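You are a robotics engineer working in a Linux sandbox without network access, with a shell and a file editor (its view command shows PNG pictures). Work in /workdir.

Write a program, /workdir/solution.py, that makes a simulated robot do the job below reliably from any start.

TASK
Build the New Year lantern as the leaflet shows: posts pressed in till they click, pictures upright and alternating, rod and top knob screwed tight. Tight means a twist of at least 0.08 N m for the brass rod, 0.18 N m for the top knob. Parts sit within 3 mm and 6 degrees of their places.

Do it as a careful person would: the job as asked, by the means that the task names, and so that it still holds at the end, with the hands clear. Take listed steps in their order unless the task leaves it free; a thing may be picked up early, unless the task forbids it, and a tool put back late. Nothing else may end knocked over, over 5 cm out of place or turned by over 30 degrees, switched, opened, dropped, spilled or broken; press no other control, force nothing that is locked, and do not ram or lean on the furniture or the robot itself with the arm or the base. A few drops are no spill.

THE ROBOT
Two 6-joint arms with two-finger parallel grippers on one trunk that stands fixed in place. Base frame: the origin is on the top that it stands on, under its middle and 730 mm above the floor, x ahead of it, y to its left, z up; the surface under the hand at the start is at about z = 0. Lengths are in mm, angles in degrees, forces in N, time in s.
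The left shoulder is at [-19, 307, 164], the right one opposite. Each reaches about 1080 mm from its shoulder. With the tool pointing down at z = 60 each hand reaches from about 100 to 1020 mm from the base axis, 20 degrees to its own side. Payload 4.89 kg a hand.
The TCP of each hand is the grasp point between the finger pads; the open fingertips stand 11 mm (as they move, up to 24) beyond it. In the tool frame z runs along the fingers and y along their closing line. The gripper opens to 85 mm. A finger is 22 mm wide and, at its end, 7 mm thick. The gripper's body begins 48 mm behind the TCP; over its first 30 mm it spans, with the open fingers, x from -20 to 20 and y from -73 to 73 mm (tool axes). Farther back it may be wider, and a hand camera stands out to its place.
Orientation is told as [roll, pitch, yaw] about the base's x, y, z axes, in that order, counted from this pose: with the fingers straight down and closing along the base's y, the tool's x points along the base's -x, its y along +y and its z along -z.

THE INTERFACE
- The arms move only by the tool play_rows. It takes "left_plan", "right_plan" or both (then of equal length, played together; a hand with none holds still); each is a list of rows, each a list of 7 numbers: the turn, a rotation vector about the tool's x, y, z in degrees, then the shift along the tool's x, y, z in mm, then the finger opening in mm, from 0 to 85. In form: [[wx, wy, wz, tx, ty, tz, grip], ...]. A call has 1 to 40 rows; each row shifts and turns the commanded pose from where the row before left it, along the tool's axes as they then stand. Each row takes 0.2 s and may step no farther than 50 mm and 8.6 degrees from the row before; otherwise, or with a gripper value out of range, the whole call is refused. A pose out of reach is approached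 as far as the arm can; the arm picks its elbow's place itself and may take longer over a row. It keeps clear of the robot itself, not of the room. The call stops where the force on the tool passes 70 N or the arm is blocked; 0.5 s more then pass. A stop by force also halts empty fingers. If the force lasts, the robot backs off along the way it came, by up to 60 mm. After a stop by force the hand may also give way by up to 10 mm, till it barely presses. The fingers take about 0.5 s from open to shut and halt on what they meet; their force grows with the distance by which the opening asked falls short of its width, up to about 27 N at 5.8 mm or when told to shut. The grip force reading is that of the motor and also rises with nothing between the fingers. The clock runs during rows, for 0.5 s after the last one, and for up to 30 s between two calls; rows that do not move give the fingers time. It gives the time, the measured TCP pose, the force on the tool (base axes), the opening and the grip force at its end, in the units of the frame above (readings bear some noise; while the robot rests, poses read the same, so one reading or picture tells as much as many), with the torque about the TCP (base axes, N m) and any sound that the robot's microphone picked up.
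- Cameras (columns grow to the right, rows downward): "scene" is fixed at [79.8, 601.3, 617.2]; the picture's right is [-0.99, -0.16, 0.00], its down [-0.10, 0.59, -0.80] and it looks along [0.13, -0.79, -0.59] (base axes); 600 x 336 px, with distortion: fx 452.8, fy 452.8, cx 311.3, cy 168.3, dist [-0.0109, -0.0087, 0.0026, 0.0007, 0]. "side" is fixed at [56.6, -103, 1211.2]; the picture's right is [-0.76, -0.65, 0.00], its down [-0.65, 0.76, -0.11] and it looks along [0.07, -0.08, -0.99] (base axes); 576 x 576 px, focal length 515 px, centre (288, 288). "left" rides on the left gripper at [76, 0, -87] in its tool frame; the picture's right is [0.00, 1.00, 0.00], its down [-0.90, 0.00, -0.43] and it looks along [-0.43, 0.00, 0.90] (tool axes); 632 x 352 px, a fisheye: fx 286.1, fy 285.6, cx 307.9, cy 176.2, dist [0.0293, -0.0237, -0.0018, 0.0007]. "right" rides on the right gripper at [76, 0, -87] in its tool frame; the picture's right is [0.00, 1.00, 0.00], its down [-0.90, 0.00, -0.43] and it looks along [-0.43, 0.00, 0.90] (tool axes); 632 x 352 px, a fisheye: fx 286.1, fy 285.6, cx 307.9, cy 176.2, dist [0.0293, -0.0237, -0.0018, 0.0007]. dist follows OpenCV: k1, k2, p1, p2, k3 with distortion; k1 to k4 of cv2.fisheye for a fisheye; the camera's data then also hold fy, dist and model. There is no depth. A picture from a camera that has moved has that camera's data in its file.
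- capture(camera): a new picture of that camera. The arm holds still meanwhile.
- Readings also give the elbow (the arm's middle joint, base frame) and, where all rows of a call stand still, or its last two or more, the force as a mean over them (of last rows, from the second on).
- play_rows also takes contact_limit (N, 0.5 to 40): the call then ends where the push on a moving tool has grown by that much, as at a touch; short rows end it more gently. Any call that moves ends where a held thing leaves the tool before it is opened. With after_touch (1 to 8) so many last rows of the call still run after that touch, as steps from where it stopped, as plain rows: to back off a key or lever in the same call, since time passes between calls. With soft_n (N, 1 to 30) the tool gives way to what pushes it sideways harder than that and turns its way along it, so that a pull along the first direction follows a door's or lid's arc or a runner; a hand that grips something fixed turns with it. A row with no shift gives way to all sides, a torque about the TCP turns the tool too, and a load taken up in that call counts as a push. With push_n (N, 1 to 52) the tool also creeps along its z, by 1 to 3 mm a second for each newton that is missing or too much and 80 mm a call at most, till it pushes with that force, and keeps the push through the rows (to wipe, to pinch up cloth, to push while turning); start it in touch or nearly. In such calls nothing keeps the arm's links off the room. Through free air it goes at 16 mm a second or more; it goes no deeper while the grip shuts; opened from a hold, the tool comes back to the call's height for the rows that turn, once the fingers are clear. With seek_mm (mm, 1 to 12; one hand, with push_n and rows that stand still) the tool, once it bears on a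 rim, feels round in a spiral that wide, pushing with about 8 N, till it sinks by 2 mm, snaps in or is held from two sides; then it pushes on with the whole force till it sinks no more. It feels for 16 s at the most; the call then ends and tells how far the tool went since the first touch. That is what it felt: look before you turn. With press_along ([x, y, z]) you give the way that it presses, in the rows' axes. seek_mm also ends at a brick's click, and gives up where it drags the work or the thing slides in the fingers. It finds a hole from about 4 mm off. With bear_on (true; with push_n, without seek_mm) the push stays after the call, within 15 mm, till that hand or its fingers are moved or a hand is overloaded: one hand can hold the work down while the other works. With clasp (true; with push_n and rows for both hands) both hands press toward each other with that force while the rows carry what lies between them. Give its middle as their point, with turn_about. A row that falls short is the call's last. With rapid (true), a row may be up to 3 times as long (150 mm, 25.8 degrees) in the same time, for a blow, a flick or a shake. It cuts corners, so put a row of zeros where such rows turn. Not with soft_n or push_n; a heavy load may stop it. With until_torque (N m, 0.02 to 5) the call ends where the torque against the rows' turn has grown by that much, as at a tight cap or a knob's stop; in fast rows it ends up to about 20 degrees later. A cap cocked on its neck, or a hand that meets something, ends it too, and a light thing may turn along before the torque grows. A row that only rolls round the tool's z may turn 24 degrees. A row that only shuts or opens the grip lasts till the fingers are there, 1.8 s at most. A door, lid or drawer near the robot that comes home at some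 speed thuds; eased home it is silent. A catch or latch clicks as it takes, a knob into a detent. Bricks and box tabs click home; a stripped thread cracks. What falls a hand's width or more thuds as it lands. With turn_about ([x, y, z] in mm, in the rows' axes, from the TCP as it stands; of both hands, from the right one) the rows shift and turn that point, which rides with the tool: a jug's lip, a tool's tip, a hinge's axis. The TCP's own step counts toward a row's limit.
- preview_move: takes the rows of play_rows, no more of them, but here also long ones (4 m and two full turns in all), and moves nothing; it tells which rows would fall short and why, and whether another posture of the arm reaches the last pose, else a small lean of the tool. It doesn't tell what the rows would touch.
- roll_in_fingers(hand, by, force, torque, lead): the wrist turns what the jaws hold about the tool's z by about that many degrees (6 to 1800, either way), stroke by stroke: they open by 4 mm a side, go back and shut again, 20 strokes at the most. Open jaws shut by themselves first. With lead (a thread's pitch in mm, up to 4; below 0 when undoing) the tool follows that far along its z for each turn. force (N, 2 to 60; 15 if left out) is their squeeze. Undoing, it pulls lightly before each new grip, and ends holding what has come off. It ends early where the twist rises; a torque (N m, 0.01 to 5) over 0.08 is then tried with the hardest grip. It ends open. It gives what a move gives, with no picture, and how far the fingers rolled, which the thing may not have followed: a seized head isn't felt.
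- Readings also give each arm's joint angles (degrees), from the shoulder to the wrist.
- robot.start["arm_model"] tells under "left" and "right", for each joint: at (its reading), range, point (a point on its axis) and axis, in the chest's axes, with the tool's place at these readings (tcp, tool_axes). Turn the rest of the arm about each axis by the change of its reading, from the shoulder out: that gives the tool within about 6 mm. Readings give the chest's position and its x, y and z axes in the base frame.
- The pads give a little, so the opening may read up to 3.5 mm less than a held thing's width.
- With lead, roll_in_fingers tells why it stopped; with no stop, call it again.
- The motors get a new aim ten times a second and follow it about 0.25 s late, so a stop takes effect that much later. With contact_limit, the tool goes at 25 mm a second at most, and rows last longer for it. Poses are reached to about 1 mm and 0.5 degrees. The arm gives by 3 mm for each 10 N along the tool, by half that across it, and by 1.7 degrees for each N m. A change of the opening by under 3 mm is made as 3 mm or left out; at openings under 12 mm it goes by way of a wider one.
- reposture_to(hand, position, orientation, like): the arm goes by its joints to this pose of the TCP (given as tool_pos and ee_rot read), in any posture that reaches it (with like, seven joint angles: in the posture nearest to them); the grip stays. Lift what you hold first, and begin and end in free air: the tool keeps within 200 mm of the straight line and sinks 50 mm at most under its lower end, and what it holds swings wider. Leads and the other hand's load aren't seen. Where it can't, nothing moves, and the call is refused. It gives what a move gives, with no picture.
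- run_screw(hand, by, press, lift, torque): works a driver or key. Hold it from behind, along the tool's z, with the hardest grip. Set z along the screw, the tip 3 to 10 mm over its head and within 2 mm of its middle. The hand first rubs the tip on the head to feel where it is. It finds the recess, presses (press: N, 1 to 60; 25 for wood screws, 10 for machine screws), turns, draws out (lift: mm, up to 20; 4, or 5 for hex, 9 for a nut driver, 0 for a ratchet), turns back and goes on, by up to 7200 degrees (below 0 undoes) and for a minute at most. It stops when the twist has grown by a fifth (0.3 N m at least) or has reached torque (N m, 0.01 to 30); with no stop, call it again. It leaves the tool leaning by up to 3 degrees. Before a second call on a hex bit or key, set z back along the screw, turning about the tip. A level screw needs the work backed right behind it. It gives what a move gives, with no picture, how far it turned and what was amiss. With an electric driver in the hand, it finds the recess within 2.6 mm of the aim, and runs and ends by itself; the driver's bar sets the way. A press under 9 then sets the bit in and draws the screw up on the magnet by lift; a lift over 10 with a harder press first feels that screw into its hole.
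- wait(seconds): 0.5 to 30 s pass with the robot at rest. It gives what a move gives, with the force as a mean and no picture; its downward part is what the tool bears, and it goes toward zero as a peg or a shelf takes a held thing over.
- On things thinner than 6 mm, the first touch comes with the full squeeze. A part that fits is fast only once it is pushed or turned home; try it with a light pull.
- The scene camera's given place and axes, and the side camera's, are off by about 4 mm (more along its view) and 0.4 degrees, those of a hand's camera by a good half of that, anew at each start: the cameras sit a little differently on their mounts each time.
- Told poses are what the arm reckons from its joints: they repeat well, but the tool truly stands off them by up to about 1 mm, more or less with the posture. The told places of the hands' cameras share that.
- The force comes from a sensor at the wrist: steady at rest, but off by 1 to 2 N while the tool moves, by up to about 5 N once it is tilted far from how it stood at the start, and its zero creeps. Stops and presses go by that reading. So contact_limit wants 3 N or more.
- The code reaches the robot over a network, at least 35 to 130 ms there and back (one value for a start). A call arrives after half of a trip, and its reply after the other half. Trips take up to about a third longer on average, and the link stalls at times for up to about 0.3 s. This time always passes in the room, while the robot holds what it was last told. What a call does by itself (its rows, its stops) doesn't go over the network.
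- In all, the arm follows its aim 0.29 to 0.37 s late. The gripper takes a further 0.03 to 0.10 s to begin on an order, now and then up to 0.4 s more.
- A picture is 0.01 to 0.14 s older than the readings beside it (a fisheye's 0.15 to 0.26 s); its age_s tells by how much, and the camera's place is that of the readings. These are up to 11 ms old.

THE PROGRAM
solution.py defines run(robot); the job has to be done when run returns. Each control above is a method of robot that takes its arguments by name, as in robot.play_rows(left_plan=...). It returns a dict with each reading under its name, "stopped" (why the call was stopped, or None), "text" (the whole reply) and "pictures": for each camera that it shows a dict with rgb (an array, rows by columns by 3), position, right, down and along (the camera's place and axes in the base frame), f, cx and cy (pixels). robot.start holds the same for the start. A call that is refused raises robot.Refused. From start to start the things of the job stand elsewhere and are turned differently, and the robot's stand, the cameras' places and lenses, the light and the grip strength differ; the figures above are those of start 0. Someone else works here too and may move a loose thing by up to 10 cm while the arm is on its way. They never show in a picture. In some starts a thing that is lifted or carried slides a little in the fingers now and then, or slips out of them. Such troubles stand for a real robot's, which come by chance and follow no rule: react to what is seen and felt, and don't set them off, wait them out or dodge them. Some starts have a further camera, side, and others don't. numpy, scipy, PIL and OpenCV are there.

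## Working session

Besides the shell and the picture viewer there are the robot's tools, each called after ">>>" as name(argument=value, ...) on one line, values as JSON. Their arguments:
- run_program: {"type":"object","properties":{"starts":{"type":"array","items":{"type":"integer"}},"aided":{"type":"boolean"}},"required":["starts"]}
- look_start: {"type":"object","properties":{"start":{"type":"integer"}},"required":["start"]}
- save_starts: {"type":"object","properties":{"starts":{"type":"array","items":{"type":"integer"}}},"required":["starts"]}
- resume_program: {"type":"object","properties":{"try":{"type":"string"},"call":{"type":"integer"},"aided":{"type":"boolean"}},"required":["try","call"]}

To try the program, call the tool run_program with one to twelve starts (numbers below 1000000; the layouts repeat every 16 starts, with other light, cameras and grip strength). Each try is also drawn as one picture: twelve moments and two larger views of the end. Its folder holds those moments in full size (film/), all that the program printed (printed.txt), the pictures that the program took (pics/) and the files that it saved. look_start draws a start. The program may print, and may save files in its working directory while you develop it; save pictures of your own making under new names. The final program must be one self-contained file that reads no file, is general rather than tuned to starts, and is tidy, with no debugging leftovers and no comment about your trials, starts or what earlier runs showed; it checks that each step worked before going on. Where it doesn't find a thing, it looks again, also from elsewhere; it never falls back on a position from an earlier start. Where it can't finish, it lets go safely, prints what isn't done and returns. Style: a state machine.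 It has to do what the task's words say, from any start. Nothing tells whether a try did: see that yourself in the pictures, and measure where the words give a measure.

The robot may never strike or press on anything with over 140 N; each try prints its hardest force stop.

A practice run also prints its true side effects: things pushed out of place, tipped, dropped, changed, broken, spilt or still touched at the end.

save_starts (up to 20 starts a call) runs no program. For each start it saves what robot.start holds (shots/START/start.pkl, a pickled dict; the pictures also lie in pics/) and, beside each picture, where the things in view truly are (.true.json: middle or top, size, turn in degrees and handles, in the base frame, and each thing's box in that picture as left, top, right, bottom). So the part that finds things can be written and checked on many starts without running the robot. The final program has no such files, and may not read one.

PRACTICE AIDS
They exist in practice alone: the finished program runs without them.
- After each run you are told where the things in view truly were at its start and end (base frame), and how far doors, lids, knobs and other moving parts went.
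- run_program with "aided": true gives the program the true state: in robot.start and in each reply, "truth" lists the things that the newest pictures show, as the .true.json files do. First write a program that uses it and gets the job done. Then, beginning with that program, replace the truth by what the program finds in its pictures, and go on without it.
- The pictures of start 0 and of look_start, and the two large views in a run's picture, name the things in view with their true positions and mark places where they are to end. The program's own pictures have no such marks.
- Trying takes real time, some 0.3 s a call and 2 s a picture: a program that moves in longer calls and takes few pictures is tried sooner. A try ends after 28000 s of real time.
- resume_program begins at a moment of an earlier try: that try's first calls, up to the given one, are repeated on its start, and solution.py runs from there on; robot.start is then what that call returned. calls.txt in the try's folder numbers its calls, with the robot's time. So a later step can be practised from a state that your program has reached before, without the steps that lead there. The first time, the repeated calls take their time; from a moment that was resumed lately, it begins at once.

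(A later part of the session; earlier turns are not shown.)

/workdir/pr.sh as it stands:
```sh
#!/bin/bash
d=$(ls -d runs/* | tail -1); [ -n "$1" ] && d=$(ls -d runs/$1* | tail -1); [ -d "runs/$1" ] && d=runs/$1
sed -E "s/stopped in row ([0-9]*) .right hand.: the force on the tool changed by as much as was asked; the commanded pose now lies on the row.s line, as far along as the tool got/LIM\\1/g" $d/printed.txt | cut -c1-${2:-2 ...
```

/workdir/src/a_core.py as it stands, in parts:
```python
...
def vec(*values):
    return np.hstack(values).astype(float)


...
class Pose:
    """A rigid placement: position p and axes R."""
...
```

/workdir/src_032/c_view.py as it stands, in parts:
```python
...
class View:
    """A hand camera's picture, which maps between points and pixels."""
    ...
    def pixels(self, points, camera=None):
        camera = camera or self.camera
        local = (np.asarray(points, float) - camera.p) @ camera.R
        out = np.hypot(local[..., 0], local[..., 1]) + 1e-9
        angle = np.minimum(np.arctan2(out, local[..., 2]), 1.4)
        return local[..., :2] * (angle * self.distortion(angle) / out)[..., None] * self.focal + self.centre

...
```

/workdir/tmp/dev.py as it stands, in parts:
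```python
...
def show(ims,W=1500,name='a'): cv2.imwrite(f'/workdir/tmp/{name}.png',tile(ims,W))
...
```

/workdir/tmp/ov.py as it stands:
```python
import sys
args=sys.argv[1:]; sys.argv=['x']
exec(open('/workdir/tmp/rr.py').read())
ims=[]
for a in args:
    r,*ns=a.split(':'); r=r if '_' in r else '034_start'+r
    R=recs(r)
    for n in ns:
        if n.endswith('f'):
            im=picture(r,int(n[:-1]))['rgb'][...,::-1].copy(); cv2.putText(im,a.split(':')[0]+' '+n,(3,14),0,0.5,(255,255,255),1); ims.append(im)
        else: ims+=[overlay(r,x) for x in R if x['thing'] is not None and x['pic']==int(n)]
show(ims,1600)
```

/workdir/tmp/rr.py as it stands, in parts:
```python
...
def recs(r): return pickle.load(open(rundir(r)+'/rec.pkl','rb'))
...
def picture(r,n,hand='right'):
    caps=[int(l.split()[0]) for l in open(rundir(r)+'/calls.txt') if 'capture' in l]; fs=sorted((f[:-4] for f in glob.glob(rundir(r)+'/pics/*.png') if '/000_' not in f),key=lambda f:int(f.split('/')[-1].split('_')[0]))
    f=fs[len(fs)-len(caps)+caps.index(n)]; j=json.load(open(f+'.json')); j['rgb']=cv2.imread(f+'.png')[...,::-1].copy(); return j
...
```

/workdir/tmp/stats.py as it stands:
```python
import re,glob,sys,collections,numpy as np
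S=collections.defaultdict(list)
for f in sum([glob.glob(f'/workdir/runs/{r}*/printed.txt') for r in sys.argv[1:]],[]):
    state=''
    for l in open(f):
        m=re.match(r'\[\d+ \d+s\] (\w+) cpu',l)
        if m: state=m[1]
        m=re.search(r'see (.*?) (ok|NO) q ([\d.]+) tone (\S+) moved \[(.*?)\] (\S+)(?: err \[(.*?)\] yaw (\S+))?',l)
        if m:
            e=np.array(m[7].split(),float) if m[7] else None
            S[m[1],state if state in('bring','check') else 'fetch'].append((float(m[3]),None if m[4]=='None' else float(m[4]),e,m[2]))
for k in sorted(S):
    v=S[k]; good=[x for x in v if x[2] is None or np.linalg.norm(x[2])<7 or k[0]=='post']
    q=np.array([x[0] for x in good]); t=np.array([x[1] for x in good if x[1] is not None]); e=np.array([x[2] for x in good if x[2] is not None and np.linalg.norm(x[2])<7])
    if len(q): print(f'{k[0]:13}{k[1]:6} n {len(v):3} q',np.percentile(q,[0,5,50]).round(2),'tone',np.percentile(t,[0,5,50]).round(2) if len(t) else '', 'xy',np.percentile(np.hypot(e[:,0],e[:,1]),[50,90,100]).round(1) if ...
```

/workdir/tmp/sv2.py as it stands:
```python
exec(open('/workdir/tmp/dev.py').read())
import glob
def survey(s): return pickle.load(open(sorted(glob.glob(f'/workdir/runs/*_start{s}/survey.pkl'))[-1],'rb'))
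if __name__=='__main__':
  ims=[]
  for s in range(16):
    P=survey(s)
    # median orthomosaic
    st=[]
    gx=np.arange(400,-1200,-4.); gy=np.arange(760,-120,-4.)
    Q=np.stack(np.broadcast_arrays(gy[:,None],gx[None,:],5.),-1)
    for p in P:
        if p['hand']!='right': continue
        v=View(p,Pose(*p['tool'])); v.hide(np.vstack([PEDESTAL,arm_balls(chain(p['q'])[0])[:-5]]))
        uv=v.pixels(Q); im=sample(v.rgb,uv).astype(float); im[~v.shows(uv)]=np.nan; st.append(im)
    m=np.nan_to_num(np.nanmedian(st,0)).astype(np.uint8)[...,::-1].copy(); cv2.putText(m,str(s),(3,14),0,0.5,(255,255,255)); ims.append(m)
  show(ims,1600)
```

```bash
cd /workdir; ./pr.sh 034_start8 200 | sed -n 300,312p; ./pr.sh 034_start8 200 | sed -n 376,402p;  ./pr.sh 034_start5 200 | sed -n 172,204p
```

```text
[311 939s]   move blossom pane [  88.9 -157.     6. ] z [-0. -3. -9.] to [ 365.5 -293.1   22.4] z [-2. -3. -9.] merit 1.25 w 4
[313 944s]   see rack ok q 0.55 tone None moved [-0.2  0.2  0. ] 0.0 
[313 944s]   see blossom pane ok q 0.95 tone 0.49 moved [-0.3 -7.4  0. ] -0.0 err [-0.6 -6.4 -0. ] yaw 0 tilt 0.2/0
[316 952s]   grasp blossom pane gap 3.8 F [-1.7 -1.   0.5] off [ 0.  -0.2 -0. ]
[317 954s] bring cpu 98
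[320 960s]   see blossom pane ok q 0.82 tone 0.79 moved [ -0.1   0.  -23.6] -0.2 err [ -2.6  -6.  -24.4] yaw 0 tilt 0.4/0
[320 960s]   see base ok q 0.77 tone None moved [1.  0.3 0. ] -0.0 err [ 1.2  0.2 -0.5] yaw 0 tilt 0.0/0
[322 963s] fit cpu 98
[323 966s]   stop: stopped in row 16 (right hand): LIM F [-1.9 -2.4 -0.1] p [ 368.7 -289.3  259.4]
[323 966s]   lower [-0.4 -0.7 81.3] F [-1.9 -2.4 -0.1]
[325 969s]   stop: stopped in row 3 (right hand): LIM F [-2.9 -3.   1.2] p [ 369.8 -287.1  262.8]
[325 969s]   lower [ 0.3  0.3 84.7] F [-2.9 -3.   1.2]
[327 972s]   stop: stopped in row 3 (right hand): LIM F [-0.9 -0.5 -0.6] p [ 369.2 -289.3  263.6]
[389 1095s]   move bamboo pane [ 226.7 -166.3    6. ] z [-0. -3. -9.] to [ 419.5 -261.1   22.4] z [-3.  0. -9.] merit 1.28 w 4
[391 1101s]   see rack ok q 0.56 tone None moved [-0.5 -1.5  0. ] -0.0 
[391 1101s]   see bamboo pane ok q 0.73 tone 0.46 moved [-0.2 -0.6  0. ] -0.1 err [ 0.1 -0.4 -0. ] yaw 0 tilt 0.1/0
[394 1108s]   grasp bamboo pane gap 3.8 F [-1.4 -1.   0.2] off [-0.1  0.1  0.7]
[395 1110s]   stop: stopped in row 7 (right hand): the held thing left the tool F [-1.4 -0.9 -0.9] p [ 226.2 -163.7  181.8]
Trouble: the bamboo pane slipped out of the fingers.
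[395 1110s] recover cpu 103
[395 1110s] search cpu 103
[401 1121s]   cand bamboo pane 1.34 q 0.73 tone 0.51 at [ 223.4 -163.6   64. ] z [ 0.2  0.1 -1. ] err [-3.6  4.4 -5. ] yaw 10 tilt 169.3/2
[401 1121s]   cand bamboo pane 1.33 q 0.72 tone 0.51 at [ 223.4 -163.6   64.1] z [-0.2 -0.1  1. ] err [-3.6  4.4 -4.9] yaw 10 tilt 10.8/2
[401 1121s]   cand bamboo pane 1.25 q 0.84 tone 0.62 at [ 227.4 -167.4   70.6] z [-0. -0.  1.] err [0.4 0.6 1.6] yaw -4 tilt 0.6/2
[407 1133s]   cand bamboo pane 1.67 q 0.86 tone 0.76 at [ 227.8 -168.7   70.4] z [-0. -0. -1.] err [ 0.8 -0.7  1.4] yaw 0 tilt 178.4/2
[407 1133s]   cand bamboo pane 1.66 q 0.85 tone 0.76 at [ 227.8 -168.7   70.4] z [0. 0. 1.] err [ 0.8 -0.7  1.4] yaw 0 tilt 1.6/2
[407 1133s]   cand bamboo pane 1.52 q 0.63 tone 0.76 at [ 228.3 -168.2   63. ] z [0. 0. 1.] err [ 1.3 -0.2 -6. ] yaw -1 tilt 0.0/2
[407 1133s] resume cpu 105
[407 1133s] next_step cpu 105
[407 1133s] fetch cpu 107
[407 1133s]   move bamboo pane [ 229.5 -168.5  133.4] z [-5.  0. -9.] to [403.5 -41.4   2. ] z [-4. -7. -5.] merit 1.11 w 52
[409 1142s]   see bamboo pane NO q 0.97 tone 0.21 moved [ 0.1 -0.2 -0.1] 6.0 err [ 1.1 -0.4  1.4] yaw 6 tilt 178.6/2
[412 1148s]   grasp bamboo pane gap 48.6 F [ 0.3 -1.5  0.4] off [ 0.1 -0.1  0.3]
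Trouble: the bamboo pane is not between the fingers.
[414 1151s] recover cpu 107
[415 1154s] search cpu 107
[421 1165s]   cand bamboo pane 1.61 q 0.85 tone 0.58 at [ 222.3 -166.7   68.8] z [-0.  0.  1.] err [ 0.3 -1.7 -0.2] yaw -0 tilt 2.7/3
[421 1165s]   cand bamboo pane 1.48 q 0.72 tone 0.88 at [ 187.6 -161.3   63. ] z [0. 0. 1.] err [ 1.6 -2.3 -6. ] yaw 1 tilt 0.0/2
[421 1165s]   cand bamboo pane 1.43 q 0.84 tone 0.58 at [ 222.4 -166.7   68.8] z [ 0. -0. -1.] err [ 0.4 -1.7 -0.2] yaw -0 tilt 177.2/3
[427 1177s]   cand bamboo pane 1.65 q 0.77 tone 0.74 at [ 222.5 -165.7   69.9] z [-0.  0.  1.] err [ 0.5 -0.7  0.9] yaw 0 tilt 2.7/3
[199 616s] bring cpu 89
[199 616s]   SABOTAGE row 1 of 40
Trouble: the post slipped out of the fingers.
[200 619s] recover cpu 89
[200 619s] search cpu 89
[206 629s]   cand post 1.26 q 0.76 tone 0.55 at [ 128.3 -768.1   55.2] z [-0. -0. -1.] err [  1.3  -0.1 -13.8] yaw 0 tilt 179.2/1
[206 629s]   cand post 1.25 q 0.57 tone 0.69 at [ 318.4 -753.1   15.2] z [ 0. -1.  0.] err [191.4  14.9 -53.8] yaw 0 tilt 87.7/1
[206 629s]   cand post 1.20 q 0.78 tone 0.63 at [ 128.6 -768.    61.7] z [0. 0. 1.] err [ 1.6  0.  -7.3] yaw 0 tilt 1.4/1
[212 641s]   cand post 1.41 q 0.78 tone 0.57 at [ 127.1 -767.1   55.8] z [ 0.  0. -1.] err [  0.1   0.9 -13.2] yaw 0 tilt 179.0/1
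[212 641s]   cand post 1.32 q 0.75 tone 0.65 at [ 126.8 -767.3   58.5] z [0. 0. 1.] err [ -0.2   0.7 -10.5] yaw 0 tilt 0.0/1
[212 641s]   cand post 1.19 q 0.77 tone 0.65 at [ 126.8 -767.1   58.5] z [0. 0. 1.] err [ -0.2   0.9 -10.5] yaw 0 tilt 0.0/1
[212 641s] resume cpu 92
[212 641s] next_step cpu 92
[212 641s] fetch cpu 148
[212 641s]   move post [ 126.4 -767.9  114.3] z [ 5.  5. -7.] to [ -29.3 -926.7    7. ] z [ 4.  6. -7.] merit 1.09 w 14
[215 682s]   see post ok q 0.65 tone 1.0 moved [ 0.3 -2.1 -0.3] 6.0 err [ -0.2  -1.  -13.6] yaw 0 tilt 178.5/0
[218 688s]   grasp post gap 14.1 F [-1.2 -0.3  2.1] off [-0.4 -0.  -0. ]
[219 690s] bring cpu 148
[221 696s]   see post ok q 0.55 tone 0.73 moved [ -0.8   0.4 -19. ] -0.2 err [  5.7  11.5 -18.1] yaw 0 tilt 90.1/92
[222 698s] fit cpu 148
[223 702s]   lower [ 0.2  0.1 -2.9] F [-1.3  0.6  1.6]
[225 706s] check cpu 148
[226 706s]   see post ok q 0.64 tone 0.66 moved [-5.1 -4.8  0. ] 0.0 err [3.7 4.4 0. ] yaw 0 tilt 90.0/90
[226 706s] next_step cpu 148
[226 706s] fetch cpu 149
[226 706s]   move post [ -34.3 -931.5    7. ] z [-2. -4. -9.] to [ 362.8 -579.1   17.7] z [-1.  9. -5.] merit 0.87 w 14
[228 711s]   see post ok q 0.84 tone 0.73 moved [-2.7  1.3  0. ] 0.0 err [2.4 4.9 0. ] yaw 0 tilt 90.0/90
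[231 717s]   grasp post gap 14.1 F [ 0.7 -0.8 -2.5] off [0.1 0.1 0.1]
[232 718s] bring cpu 149
[235 730s]   see post ok q 0.69 tone 0.76 moved [-2.   0.1 -6.4] 0.0 err [-0.9  0.9 -0.9] yaw 0 tilt 0.6/180
[235 730s]   see base ok q 0.69 tone None moved [0.4 0.7 0. ] -0.3 err [-0.6  0.9 -0.5] yaw -0 tilt 0.0/0
[237 733s] fit cpu 149
[238 737s]   lower [-0.  -0.4 -1.8] F [-1.9  0.4  0.2]
```

```bash
cd /workdir; cat tmp/off.py | head -60; cat tmp/mall.sh; ls tmp; ./pr.sh 034_start0 200 | sed -n 372,430p
```

```text
__name__='x'
exec(open('/workdir/tmp/sv2.py').read())
import time
LOG=[]
def note(*a): LOG.append(a)
class FR:
    def __init__(s,st,P):
        s.start=pickle.load(open(f'/workdir/shots/{st}/start.pkl','rb')); p=P[-1]; s.start['right_joint angles']=list(p['q']); s.start['left_joint angles']=list(p['ql'])
def mkview(p):
    v=View(p,Pose(*p['tool']),85,CAMERA_MOUNT); v.hide(np.vstack([MAST,arm_bulk(p['q']),arm_bulk(p['ql'])*(1,-1,1,1)])); return v
def truth(P):
    T={}
    for p in P:
        for t in p['truth']: T[(t['name'],tuple(t['centre']))]=t
    return list(T.values())
def stock(s,fresh=False):
    import os
    P=survey(s); job=Job(FR(s,P)); job.world.fixed=np.vstack([MAST,left_arm_balls(P[-1]['ql'])]); f=f'/workdir/tmp/stock{s}.pkl'
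    if fresh or not os.path.exists(f):
        job.views=[mkview(p) for p in P]; job.take_stock(); pickle.dump(([(t.seat.p,t.seat.R) if t.seat else None for t in job.world.things],job.world.clutter,job.table_edge),open(f,'wb'))
    else:
        seats,job.world.clutter,job.table_edge=pickle.load(open(f,'rb'))
        for t,q in zip(job.world.things,seats): t.seat=q and Pose(*q)
    return job,P
def mapimg(job,label='',k=0.25,extra=()):
    im=np.full((220,400,3),255,np.uint8); px=lambda x,y:(int((420-y)*k),int((780-x)*k))
    def dr(sol,col,fill):
        for x,y,c,s_,hx,hy,r,lo,hi in sol:
            if r>0: cv2.circle(im,px(x,y),max(1,int(r*k)),col(hi),fill)
            else:
                pts=np.array([px(x+a*hx*c-b*hy*s_,y+a*hx*s_+b*hy*c) for a,b in ((1,1),(1,-1),(-1,-1),(-1,1))])
                cv2.fillPoly(im,[pts],col(hi)) if fill<0 else cv2.polylines(im,[pts],True,col(hi))
    dr(job.world.clutter,lambda h:(int(max(0,230-h*.7)),)*3,-1); dr(job.world.known(),lambda h:(0,0,200) if h>80 else (200,80,0),1)
    for e in extra: dr(e,lambda h:(0,170,0),1)
    cv2.circle(im,px(60,-420),int(222*k),(0,160,255)); cv2.circle(im,px(60,-420),int(84*k),(0,160,255),-1); cv2.putText(im,label,(3,14),0,0.5,(0,0,255),2); cv2.rectangle(im,(0,0),(399,219),(0,0,0)); return im
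#!/bin/bash
export OMP_NUM_THREADS=1 OPENBLAS_NUM_THREADS=1
echo $@ | tr ' ' '\n' | timeout 560 xargs -P2 -n1 python /workdir/tmp/mock.py 2>&1 | cut -c1-420
a.png
a10.png
b.png
cal.py
cal2.py
cal3.py
col.py
dev.py
e1.py
e2.py
e3.py
e4.py
e5.py
ed.py
end1.pkl
end10.pkl
end7.pkl
end8.pkl
lay.py
m8.pkl
m_left.png
m_right.png
m_scene.png
m_side.png
mall.sh
map0.png
map1.png
map10.png
map11.png
map12.png
map13.png
map14.png
map15.png
map2.png
map3.png
map4.png
map5.png
map6.png
map7.png
map8.png
map9.png
mock.py
mont.py
o.png
o1.txt
o2.txt
off.py
ov.py
p1.py
p2.py
p3.py
p4.py
p5.py
reach.py
rr.py
selfc.pkl
selfc.py
selfc2.py
stats.py
stock0.pkl
stock1.pkl
stock10.pkl
stock11.pkl
stock12.pkl
stock13.pkl
stock14.pkl
stock15.pkl
stock2.pkl
stock3.pkl
stock4.pkl
stock5.pkl
stock6.pkl
stock7.pkl
stock8.pkl
stock9.pkl
sum.py
sv.py
sv2.py
t.py
t2.py
t3.py
t4.py
t5.py
t6.py
t7.py
t8.py
v.py
[408 1238s] next_step cpu 99
[408 1238s] fetch cpu 99
[408 1238s]   move top knob [ 371.9 -576.3    0. ] z [  0.   0. -10.] to [ 584.1 -536.7  199.4] z [  0.   0. -10.] merit 1.30 w 28
[410 1242s]   see top knob ok q 0.62 tone 1.0 moved [0.4 0.4 0. ] 0.0 
[413 1248s]   grasp top knob gap 27.2 F [0.2 0.3 0.4] off [-0.2 -0.   0.1]
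[414 1249s] bring cpu 99
[415 1251s]   stop: stopped in row 6 (right hand): the held thing left the tool F [0.6 0.  0.1] p [ 372.7 -576.5  110.9]
Trouble: the top knob slipped out of the fingers.
[415 1251s] recover cpu 99
[415 1251s] search cpu 99
[421 1262s]   cand top knob 1.88 q 0.64 tone 0.85 at [ 393.9 -551.9   13. ] z [0.7 0.7 0. ] 
[421 1262s]   cand top knob 1.79 q 0.75 tone 0.86 at [ 394.1 -551.2   13.3] z [0.7 0.7 0.1] 
[421 1262s]   cand top knob 1.50 q 0.34 tone 0.69 at [ 399.1 -557.    13. ] z [-0.7 -0.7  0. ] 
[427 1274s]   cand top knob 1.80 q 0.49 tone 0.93 at [ 394.2 -552.3   13. ] z [0.7 0.7 0. ] 
[427 1274s]   cand top knob 1.74 q 0.66 tone 0.87 at [ 394.7 -551.4   15.1] z [0.7 0.7 0.1] 
[427 1274s]   cand top knob 1.68 q 0.41 tone 0.85 at [ 394.6 -552.    13. ] z [-0.7 -0.7  0. ] 
[427 1274s] resume cpu 102
[427 1274s] next_step cpu 102
[427 1274s] fetch cpu 107
[427 1274s]   move top knob [ 384.5 -562.4   13. ] z [ 5.  5. -7.] to [ 396. -514.   13.] z [-0. -7. -7.] merit 1.25 w 28
[429 1287s]   see top knob ok q 0.59 tone 0.89 moved [0.5 0.7 0. ] 0.0 
[432 1293s]   grasp top knob gap 26.8 F [ 1.2  0.8 -1.1] off [0.1 0.  0.2]
[433 1295s] bring cpu 108
[435 1303s]   see top knob ok q 0.89 tone 0.81 moved [-0.1  5.1  2. ] 91.9 
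[436 1305s] fit cpu 108
[437 1309s]   stop: stopped in row 16 (right hand): LIM F [ 0.5 -0.4  2.4] p [ 395.8 -518.4   31.2]
[437 1309s]   lower [-0.3 -0.5  2.9] F [ 0.5 -0.4  2.4]
[439 1312s] check cpu 108
[440 1312s]   see top knob ok q 0.66 tone 0.92 moved [-0.  -6.2  0. ] 0.0 
[440 1312s] next_step cpu 108
[440 1312s] fetch cpu 114
[440 1312s]   move top knob [ 396.  -520.2   13. ] z [-0.  7. -7.] to [ 408. -506.   13.] z [-0. -7. -7.] merit 1.24 w 28
[443 1331s]   see top knob ok q 0.46 tone 0.99 moved [0.5 5.7 0. ] 0.0 
[446 1337s]   grasp top knob gap 26.4 F [ 1.1  1.2 -0.1] off [-0.2 -0.1  0.1]
[447 1339s] bring cpu 115
[450 1349s]   see top knob ok q 0.61 tone 0.95 moved [-0.2  7.   1.4] 6.6 
[451 1350s] fit cpu 115
[452 1354s]   stop: stopped in row 17 (right hand): LIM F [ 0.4 -0.5  2.7] p [ 407.9 -493.9   30.2]
[452 1354s]   lower [-0.3  1.4  1.6] F [ 0.4 -0.5  2.7]
[454 1358s] check cpu 115
[455 1358s]   see top knob ok q 0.42 tone 0.93 moved [-0.8 -6.9  0. ] 0.0 
[455 1358s] next_step cpu 115
[455 1358s] fetch cpu 121
[455 1358s]   move top knob [ 407.2 -512.9   13. ] z [-0. -7. -7.] to [ 396. -554.   13.] z [-0. -7. -7.] merit 1.25 w 28
[457 1366s]   see top knob ok q 0.56 tone 0.95 moved [0.5 1.  0. ] 0.0 
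[460 1372s]   grasp top knob gap 26.4 F [0.4 0.  2.1] off [0.  0.  0.2]
[461 1374s] bring cpu 122
[463 1375s]   see top knob ok q 0.58 tone 0.97 moved [-0.2  6.9  1.5] -0.0 
[464 1377s] fit cpu 122
[465 1381s]   stop: stopped in row 17 (right hand): LIM F [ 0.8 -0.2  2.3] p [ 396.6 -543.7   30.3]
[465 1381s]   lower [ 0.4 -0.4  1.4] F [ 0.8 -0.2  2.3]
[467 1384s] check cpu 122
[468 1384s]   see top knob ok q 0.50 tone 0.94 moved [ 0.5 -8.1  0. ] 0.0 
[468 1384s] next_step cpu 122
[468 1384s] fetch cpu 128
[468 1384s]   move top knob [ 396.5 -562.1   13. ] z [ 0. -7. -7.] to [ 396. -542.   13.] z [-0. -7. -7.] merit 1.25 w 28
[470 1392s]   see top knob ok q 0.48 tone 0.94 moved [0.1 0.5 0. ] 0.0 
[473 1398s]   grasp top knob gap 26.4 F [ 0.7 -0.3  2.3] off [0.  0.1 0.2]
[474 1399s] bring cpu 128
```

```bash
cd /workdir; python tmp/ov.py 8:313:313f:320:320f:409:409f; ./pr.sh 034_start8 200 | sed -n 312,340p
```

```text
[327 972s]   stop: stopped in row 3 (right hand): LIM F [-0.9 -0.5 -0.6] p [ 369.2 -289.3  263.6]
[327 972s]   lower [ 0.4  0.5 85.5] F [-0.9 -0.5 -0.6]
[329 975s]   stop: stopped in row 6 (right hand): LIM F [-0.7 -0.9  0.3] p [ 368.  -288.9  258.6]
[329 975s]   lower [-0.7 -0.6 80.5] F [-0.7 -0.9  0.3]
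[331 978s]   stop: stopped in row 6 (right hand): LIM F [-3.1 -3.4  1.2] p [ 369.  -289.1  258.7]
[331 978s]   lower [-0.6 -0.1 80.6] F [-3.1 -3.4  1.2]
[333 981s]   stop: stopped in row 7 (right hand): LIM F [-0.9 -1.8  0.2] p [ 368.4 -289.7  258.3]
[333 981s]   lower [ 0.1 -0.2 80.2] F [-0.9 -1.8  0.2]
[335 984s]   stop: stopped in row 4 (right hand): LIM F [-2.4 -3.4  0.6] p [ 370.1 -288.4  261.1]
[335 984s]   lower [ 0.1 -0.6 83. ] F [-2.4 -3.4  0.6]
[337 987s]   stop: stopped in row 7 (right hand): LIM F [-2.  -2.4 -0.3] p [ 368.7 -287.2  259. ]
[337 987s]   lower [-0.4 -0.4 80.9] F [-2.  -2.4 -0.3]
[339 990s]   stop: stopped in row 6 (right hand): LIM F [-0.9 -1.1  0.7] p [ 370.2 -289.8  258.3]
[339 990s]   lower [ 1.   0.7 80.2] F [-0.9 -1.1  0.7]
[341 996s]   stop: stopped in row 19 (right hand): LIM F [-1.9 -1.9 -1.5] p [ 366.6 -290.   212.1]
[341 996s]   lower [-1.1 -0.8 34. ] F [-1.9 -1.9 -1.5]
[343 999s]   stop: stopped in row 5 (right hand): LIM F [-1.8 -0.8 -0.4] p [ 368.  -287.8  212.1]
[343 999s]   lower [-0.   0.2 34. ] F [-1.8 -0.8 -0.4]
[345 1003s]   stop: stopped in row 14 (right hand): LIM F [-3.6 -1.6 -1.1] p [ 367.2 -289.9  187.4]
[345 1003s]   lower [-0.1  0.5  9.3] F [-3.6 -1.6 -1.1]
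[347 1006s]   stop: stopped in row 6 (right hand): LIM F [-2.2 -1.2  0.5] p [ 368.1 -289.6  186.4]
[347 1006s]   lower [ 0.4 -0.4  8.3] F [-2.2 -1.2  0.5]
[349 1011s]   lower [-0.3  0.7  1.3] F [-3.2  0.4  1. ]
[351 1014s] check cpu 98
[352 1014s]   see base ok q 0.79 tone None moved [-1.1  2.8  0. ] -1.1 err [ 0.1 -0.  -0.5] yaw 0 tilt 0.0/0
[352 1014s]   see blossom pane ok q 0.91 tone 0.92 moved [-0.  0.  2.] -0.0 err [-0.1 -0.   1.7] yaw 0 tilt 0.0/0
[352 1014s]   check blossom pane True 2.0
[352 1014s] next_step cpu 98
[352 1014s] unblock cpu 98
```

View /workdir/tmp/a.png

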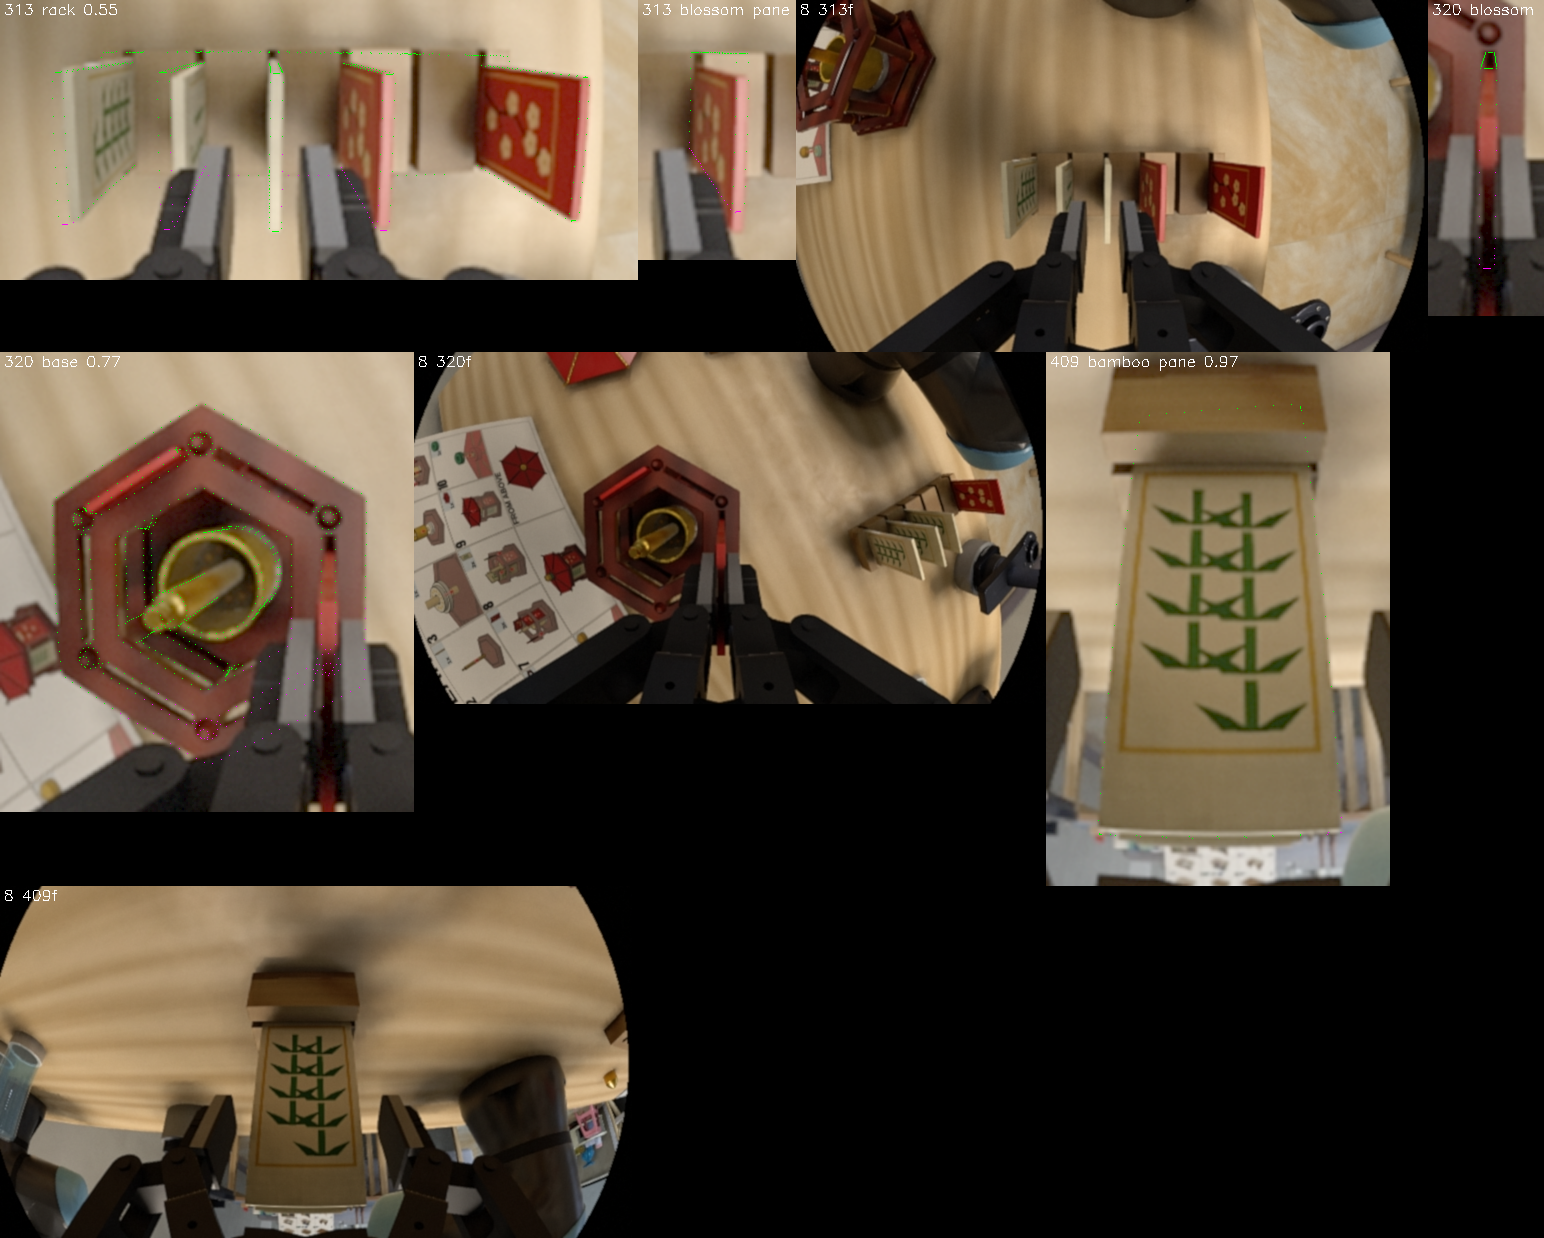

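```bash
cd /workdir; cat > tmp/k1.py <<'E'
import sys; sys.argv=['x']
exec(open('/workdir/tmp/rr.py').read())
def crop(r,v,pt,half=45,k=4):
    view=View(picture(r,v['pic']),Pose(*v['tool']),v['gap'],Pose(*v['mount'])); c=view.pixels(pt[None])[0]
    im=cv2.getRectSubPix(view.rgb[...,::-1].copy(),(2*half,2*half),tuple(map(float,c))); return cv2.resize(im,None,fx=k,fy=k,interpolation=cv2.INTER_CUBIC)
ims=[]
r='034_start0'; R=recs(r)
c=[x for x in R if x['state']=='cand'][1]
for v in c['views']: ims.append(crop(r,v,vec(394,-552,13),35,4))
for x in R:
    if x['thing'] is not None and x['pic'] in (410,429,435,440,443,450):
        ims.append(crop(r,x,Pose(*x['pose'])((0,0,14)),50,3))
r='034_start5'; R=recs(r)
for x in R:
    if x['thing'] is not None and x['pic'] in (226,228): ims.append(crop(r,x,Pose(*x['pose'])((0,0,58)),130,2))
cs=[x for x in R if x['state']=='cand' and x['calls']>270]
for c in cs[:4]:
    p=Pose(*c['found'][0][1]); print(c['calls'],p.tilt)
    if c['reach']<50 and 80<p.tilt<100:
        for v in c['views']: ims.append(crop(r,v,p((0,0,58)),100,2))
show(ims,1600)
E
python tmp/k1.py
```

```text
296 90.0
302 73.71356981275656
317 72.63626529260954
323 72.3735923930176
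```

View /workdir/tmp/a.png

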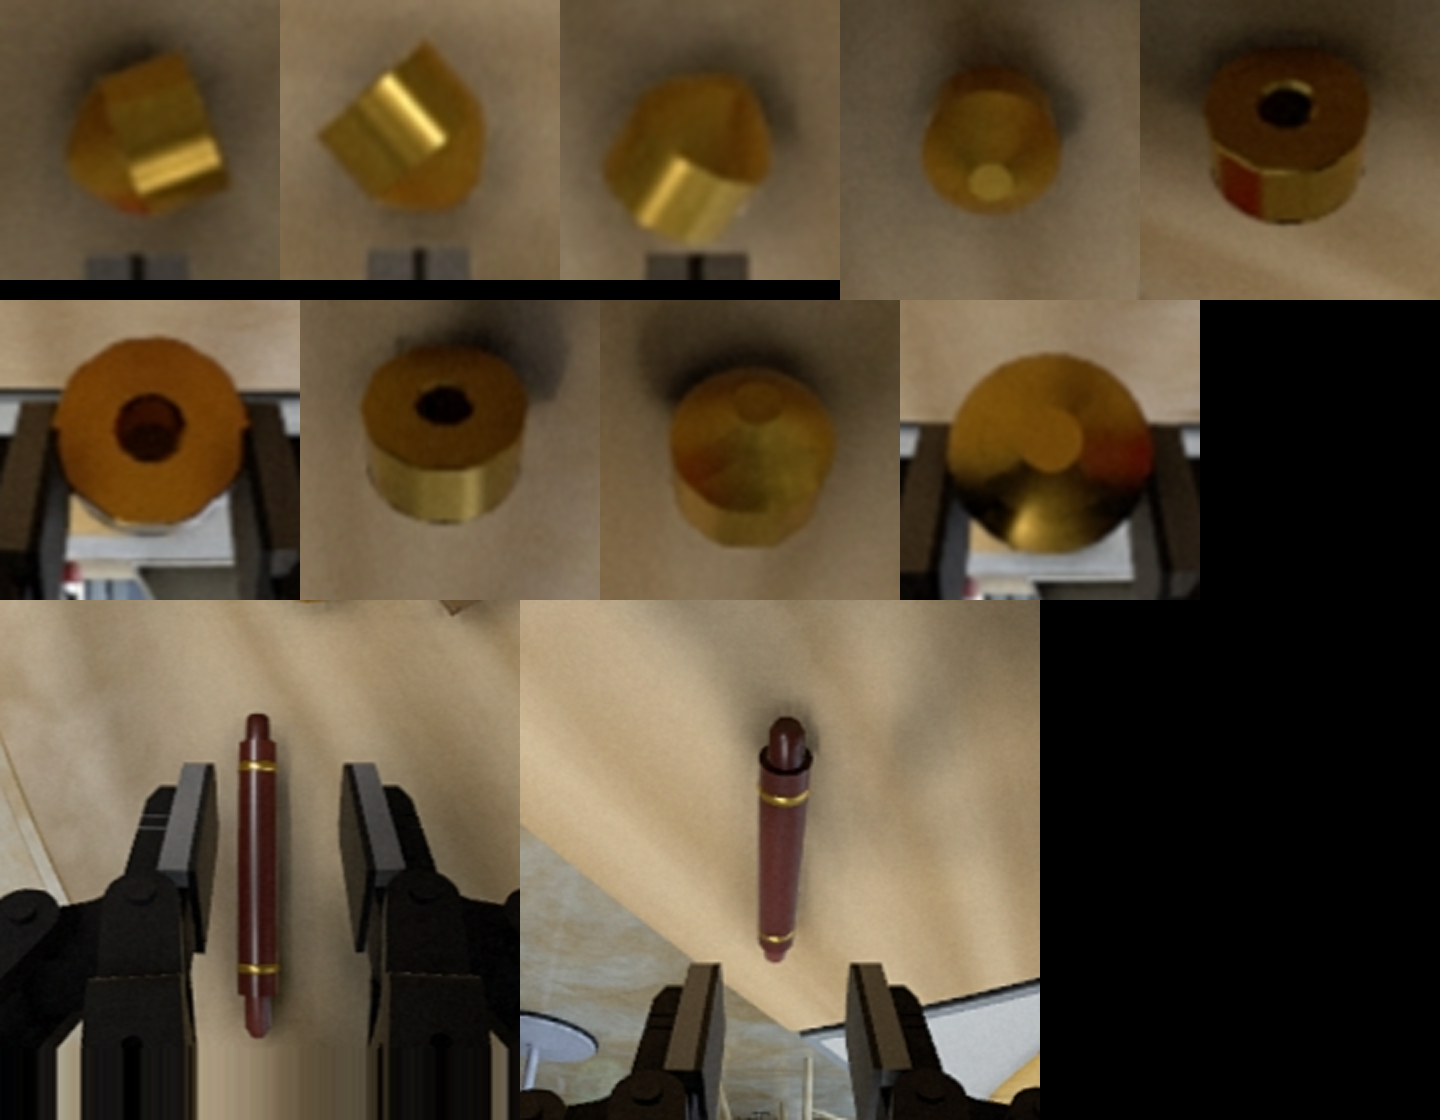

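```bash
cd /workdir; cat tmp/ed.py; python tmp/stats.py 033 034 | cut -c1-200 | head -70
```

```text
def sub(path, *pairs):
    p='/workdir/src/'+path; s=open(p).read()
    for a,b in zip(pairs[::2],pairs[1::2]):
        assert s.count(a)==1, (path, s.count(a), a[:80])
        s=s.replace(a,b)
    open(p,'w').write(s)
def between(path, start, end, new):
    p='/workdir/src/'+path; s=open(p).read()
    assert s.count(start)==1,(path,start,s.count(start)); i=s.index(start); j=len(s) if end is None else s.index(end,i+1)
    open(p,'w').write(s[:i]+new+s[j:])
bamboo pane  bring  n 108 q [0.44 0.5  0.97] tone [0.15 0.19 0.42] xy [0.8 4.9 6.2] NO 35
bamboo pane  check  n  25 q [0.82 0.84 0.96] tone [0.84 0.85 0.98] xy [0.6 0.9 1.9] NO 0
bamboo pane  fetch  n  45 q [0.62 0.68 0.84] tone [0.21 0.45 0.91] xy [1.  3.1 5.1] NO 1
base         bring  n 195 q [0.22 0.62 0.75] tone [0.9  0.9  0.91] xy [0.7 1.4 4.7] NO 1
base         check  n 208 q [0.3  0.57 0.73] tone [0.84 0.89 0.94] xy [0.7 1.3 4.3] NO 1
base         fetch  n  36 q [0.33 0.42 0.56] tone [0.67 0.7  0.9 ] xy [1.5 3.6 5.1] NO 0
blossom pane bring  n  54 q [0.78 0.82 0.99] tone [0.72 0.87 1.  ] xy [0.7 1.2 2. ] NO 0
blossom pane check  n  30 q [0.83 0.91 0.98] tone [0.74 0.84 0.95] xy [0.5 1.  1.2] NO 0
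blossom pane fetch  n  36 q [0.12 0.51 0.78] tone [0.49 0.72 0.75] xy [0.8 3.3 6.4] NO 1
crown        bring  n  19 q [0.35 0.6  0.7 ] tone [0.81 0.81 0.88] xy [0.6 1.2 4. ] NO 0
crown        check  n  10 q [0.83 0.83 0.84] tone [0.86 0.87 0.94] xy [0.5 1.4 1.6] NO 0
crown        fetch  n  11 q [0.73 0.74 0.85] tone [0.69 0.7  0.77] xy [0.6 1.1 2.3] NO 0
jade ring    bring  n  16 q [0.64 0.66 0.78] tone [0.73 0.74 0.91] xy [0.6 1.3 1.5] NO 0
jade ring    check  n   8 q [0.93 0.93 0.95] tone [0.84 0.85 0.88] xy [0.7 1.2 1.6] NO 0
jade ring    fetch  n   9 q [0.76 0.77 0.82] tone [0.66 0.78 0.99] xy [0.6 0.8 0.9] NO 0
light ring   bring  n  58 q [0.27 0.28 0.64] tone [0.39 0.42 0.64] xy [1.5 2.2 2.3] NO 26
light ring   check  n  13 q [0.78 0.78 0.84] tone [0.61 0.68 0.77] xy [1.1 1.6 1.8] NO 0
light ring   fetch  n  17 q [0.78 0.8  0.87] tone [0.67 0.7  0.78] xy [0.7 1.3 1.8] NO 0
post         bring  n 126 q [0.43 0.54 0.67] tone [0.62 0.76 0.89] xy [0.9 2.2 4.3] NO 0
post         check  n  66 q [0.44 0.51 0.69] tone [0.66 0.89 0.96] xy [0.8 1.2 5.7] NO 0
post         fetch  n  77 q [0.2  0.33 0.55] tone [0.31 0.58 0.79] xy [1.  2.5 5.5] NO 3
rack         bring  n   2 q [0.66 0.66 0.71] tone [0.91 0.91 0.91] xy  NO 0
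rack         check  n   2 q [0.73 0.73 0.74] tone  xy  NO 0
rack         fetch  n 105 q [0.41 0.46 0.72] tone [0.63 0.7  0.93] xy  NO 1
rod          bring  n  56 q [0.64 0.68 0.8 ] tone [0.61 0.68 0.82] xy [0.6 1.1 5.6] NO 0
rod          check  n  19 q [0.59 0.64 0.8 ] tone [0.39 0.45 0.66] xy [0.5 1.4 5.3] NO 1
rod          fetch  n  26 q [0.45 0.46 0.69] tone [0.84 0.85 0.88] xy [0.6 1.3 3.5] NO 0
roof         bring  n  15 q [0.89 0.9  0.91] tone [0.69 0.69 0.75] xy [0.5 1.  1.2] NO 0
roof         check  n   8 q [0.85 0.86 0.91] tone [0.77 0.78 0.83] xy [0.6 0.8 0.8] NO 0
roof         fetch  n  10 q [0.88 0.89 0.92] tone [0.76 0.76 0.82] xy [0.5 1.  1.2] NO 0
shade tube   bring  n  39 q [0.45 0.64 0.82] tone [0.66 0.67 0.82] xy [0.7 1.3 1.7] NO 0
shade tube   check  n  14 q [0.75 0.76 0.84] tone [0.54 0.55 0.77] xy [1.  1.6 2.1] NO 0
shade tube   fetch  n  17 q [0.64 0.65 0.75] tone [0.57 0.71 0.93] xy [0.9 1.2 2.4] NO 0
stand        bring  n   4 q [0.56 0.56 0.6 ] tone  xy  NO 0
stand        check  n   1 q [0.47 0.47 0.47] tone  xy  NO 0
stand        fetch  n  89 q [0.42 0.46 0.56] tone  xy  NO 1
top knob     bring  n  35 q [0.58 0.6  0.7 ] tone [0.81 0.84 0.88] xy  NO 0
top knob     check  n  17 q [0.42 0.44 0.64] tone [0.92 0.93 0.98] xy  NO 0
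top knob     fetch  n  18 q [0.46 0.48 0.62] tone [0.89 0.92 1.  ] xy  NO 0
```

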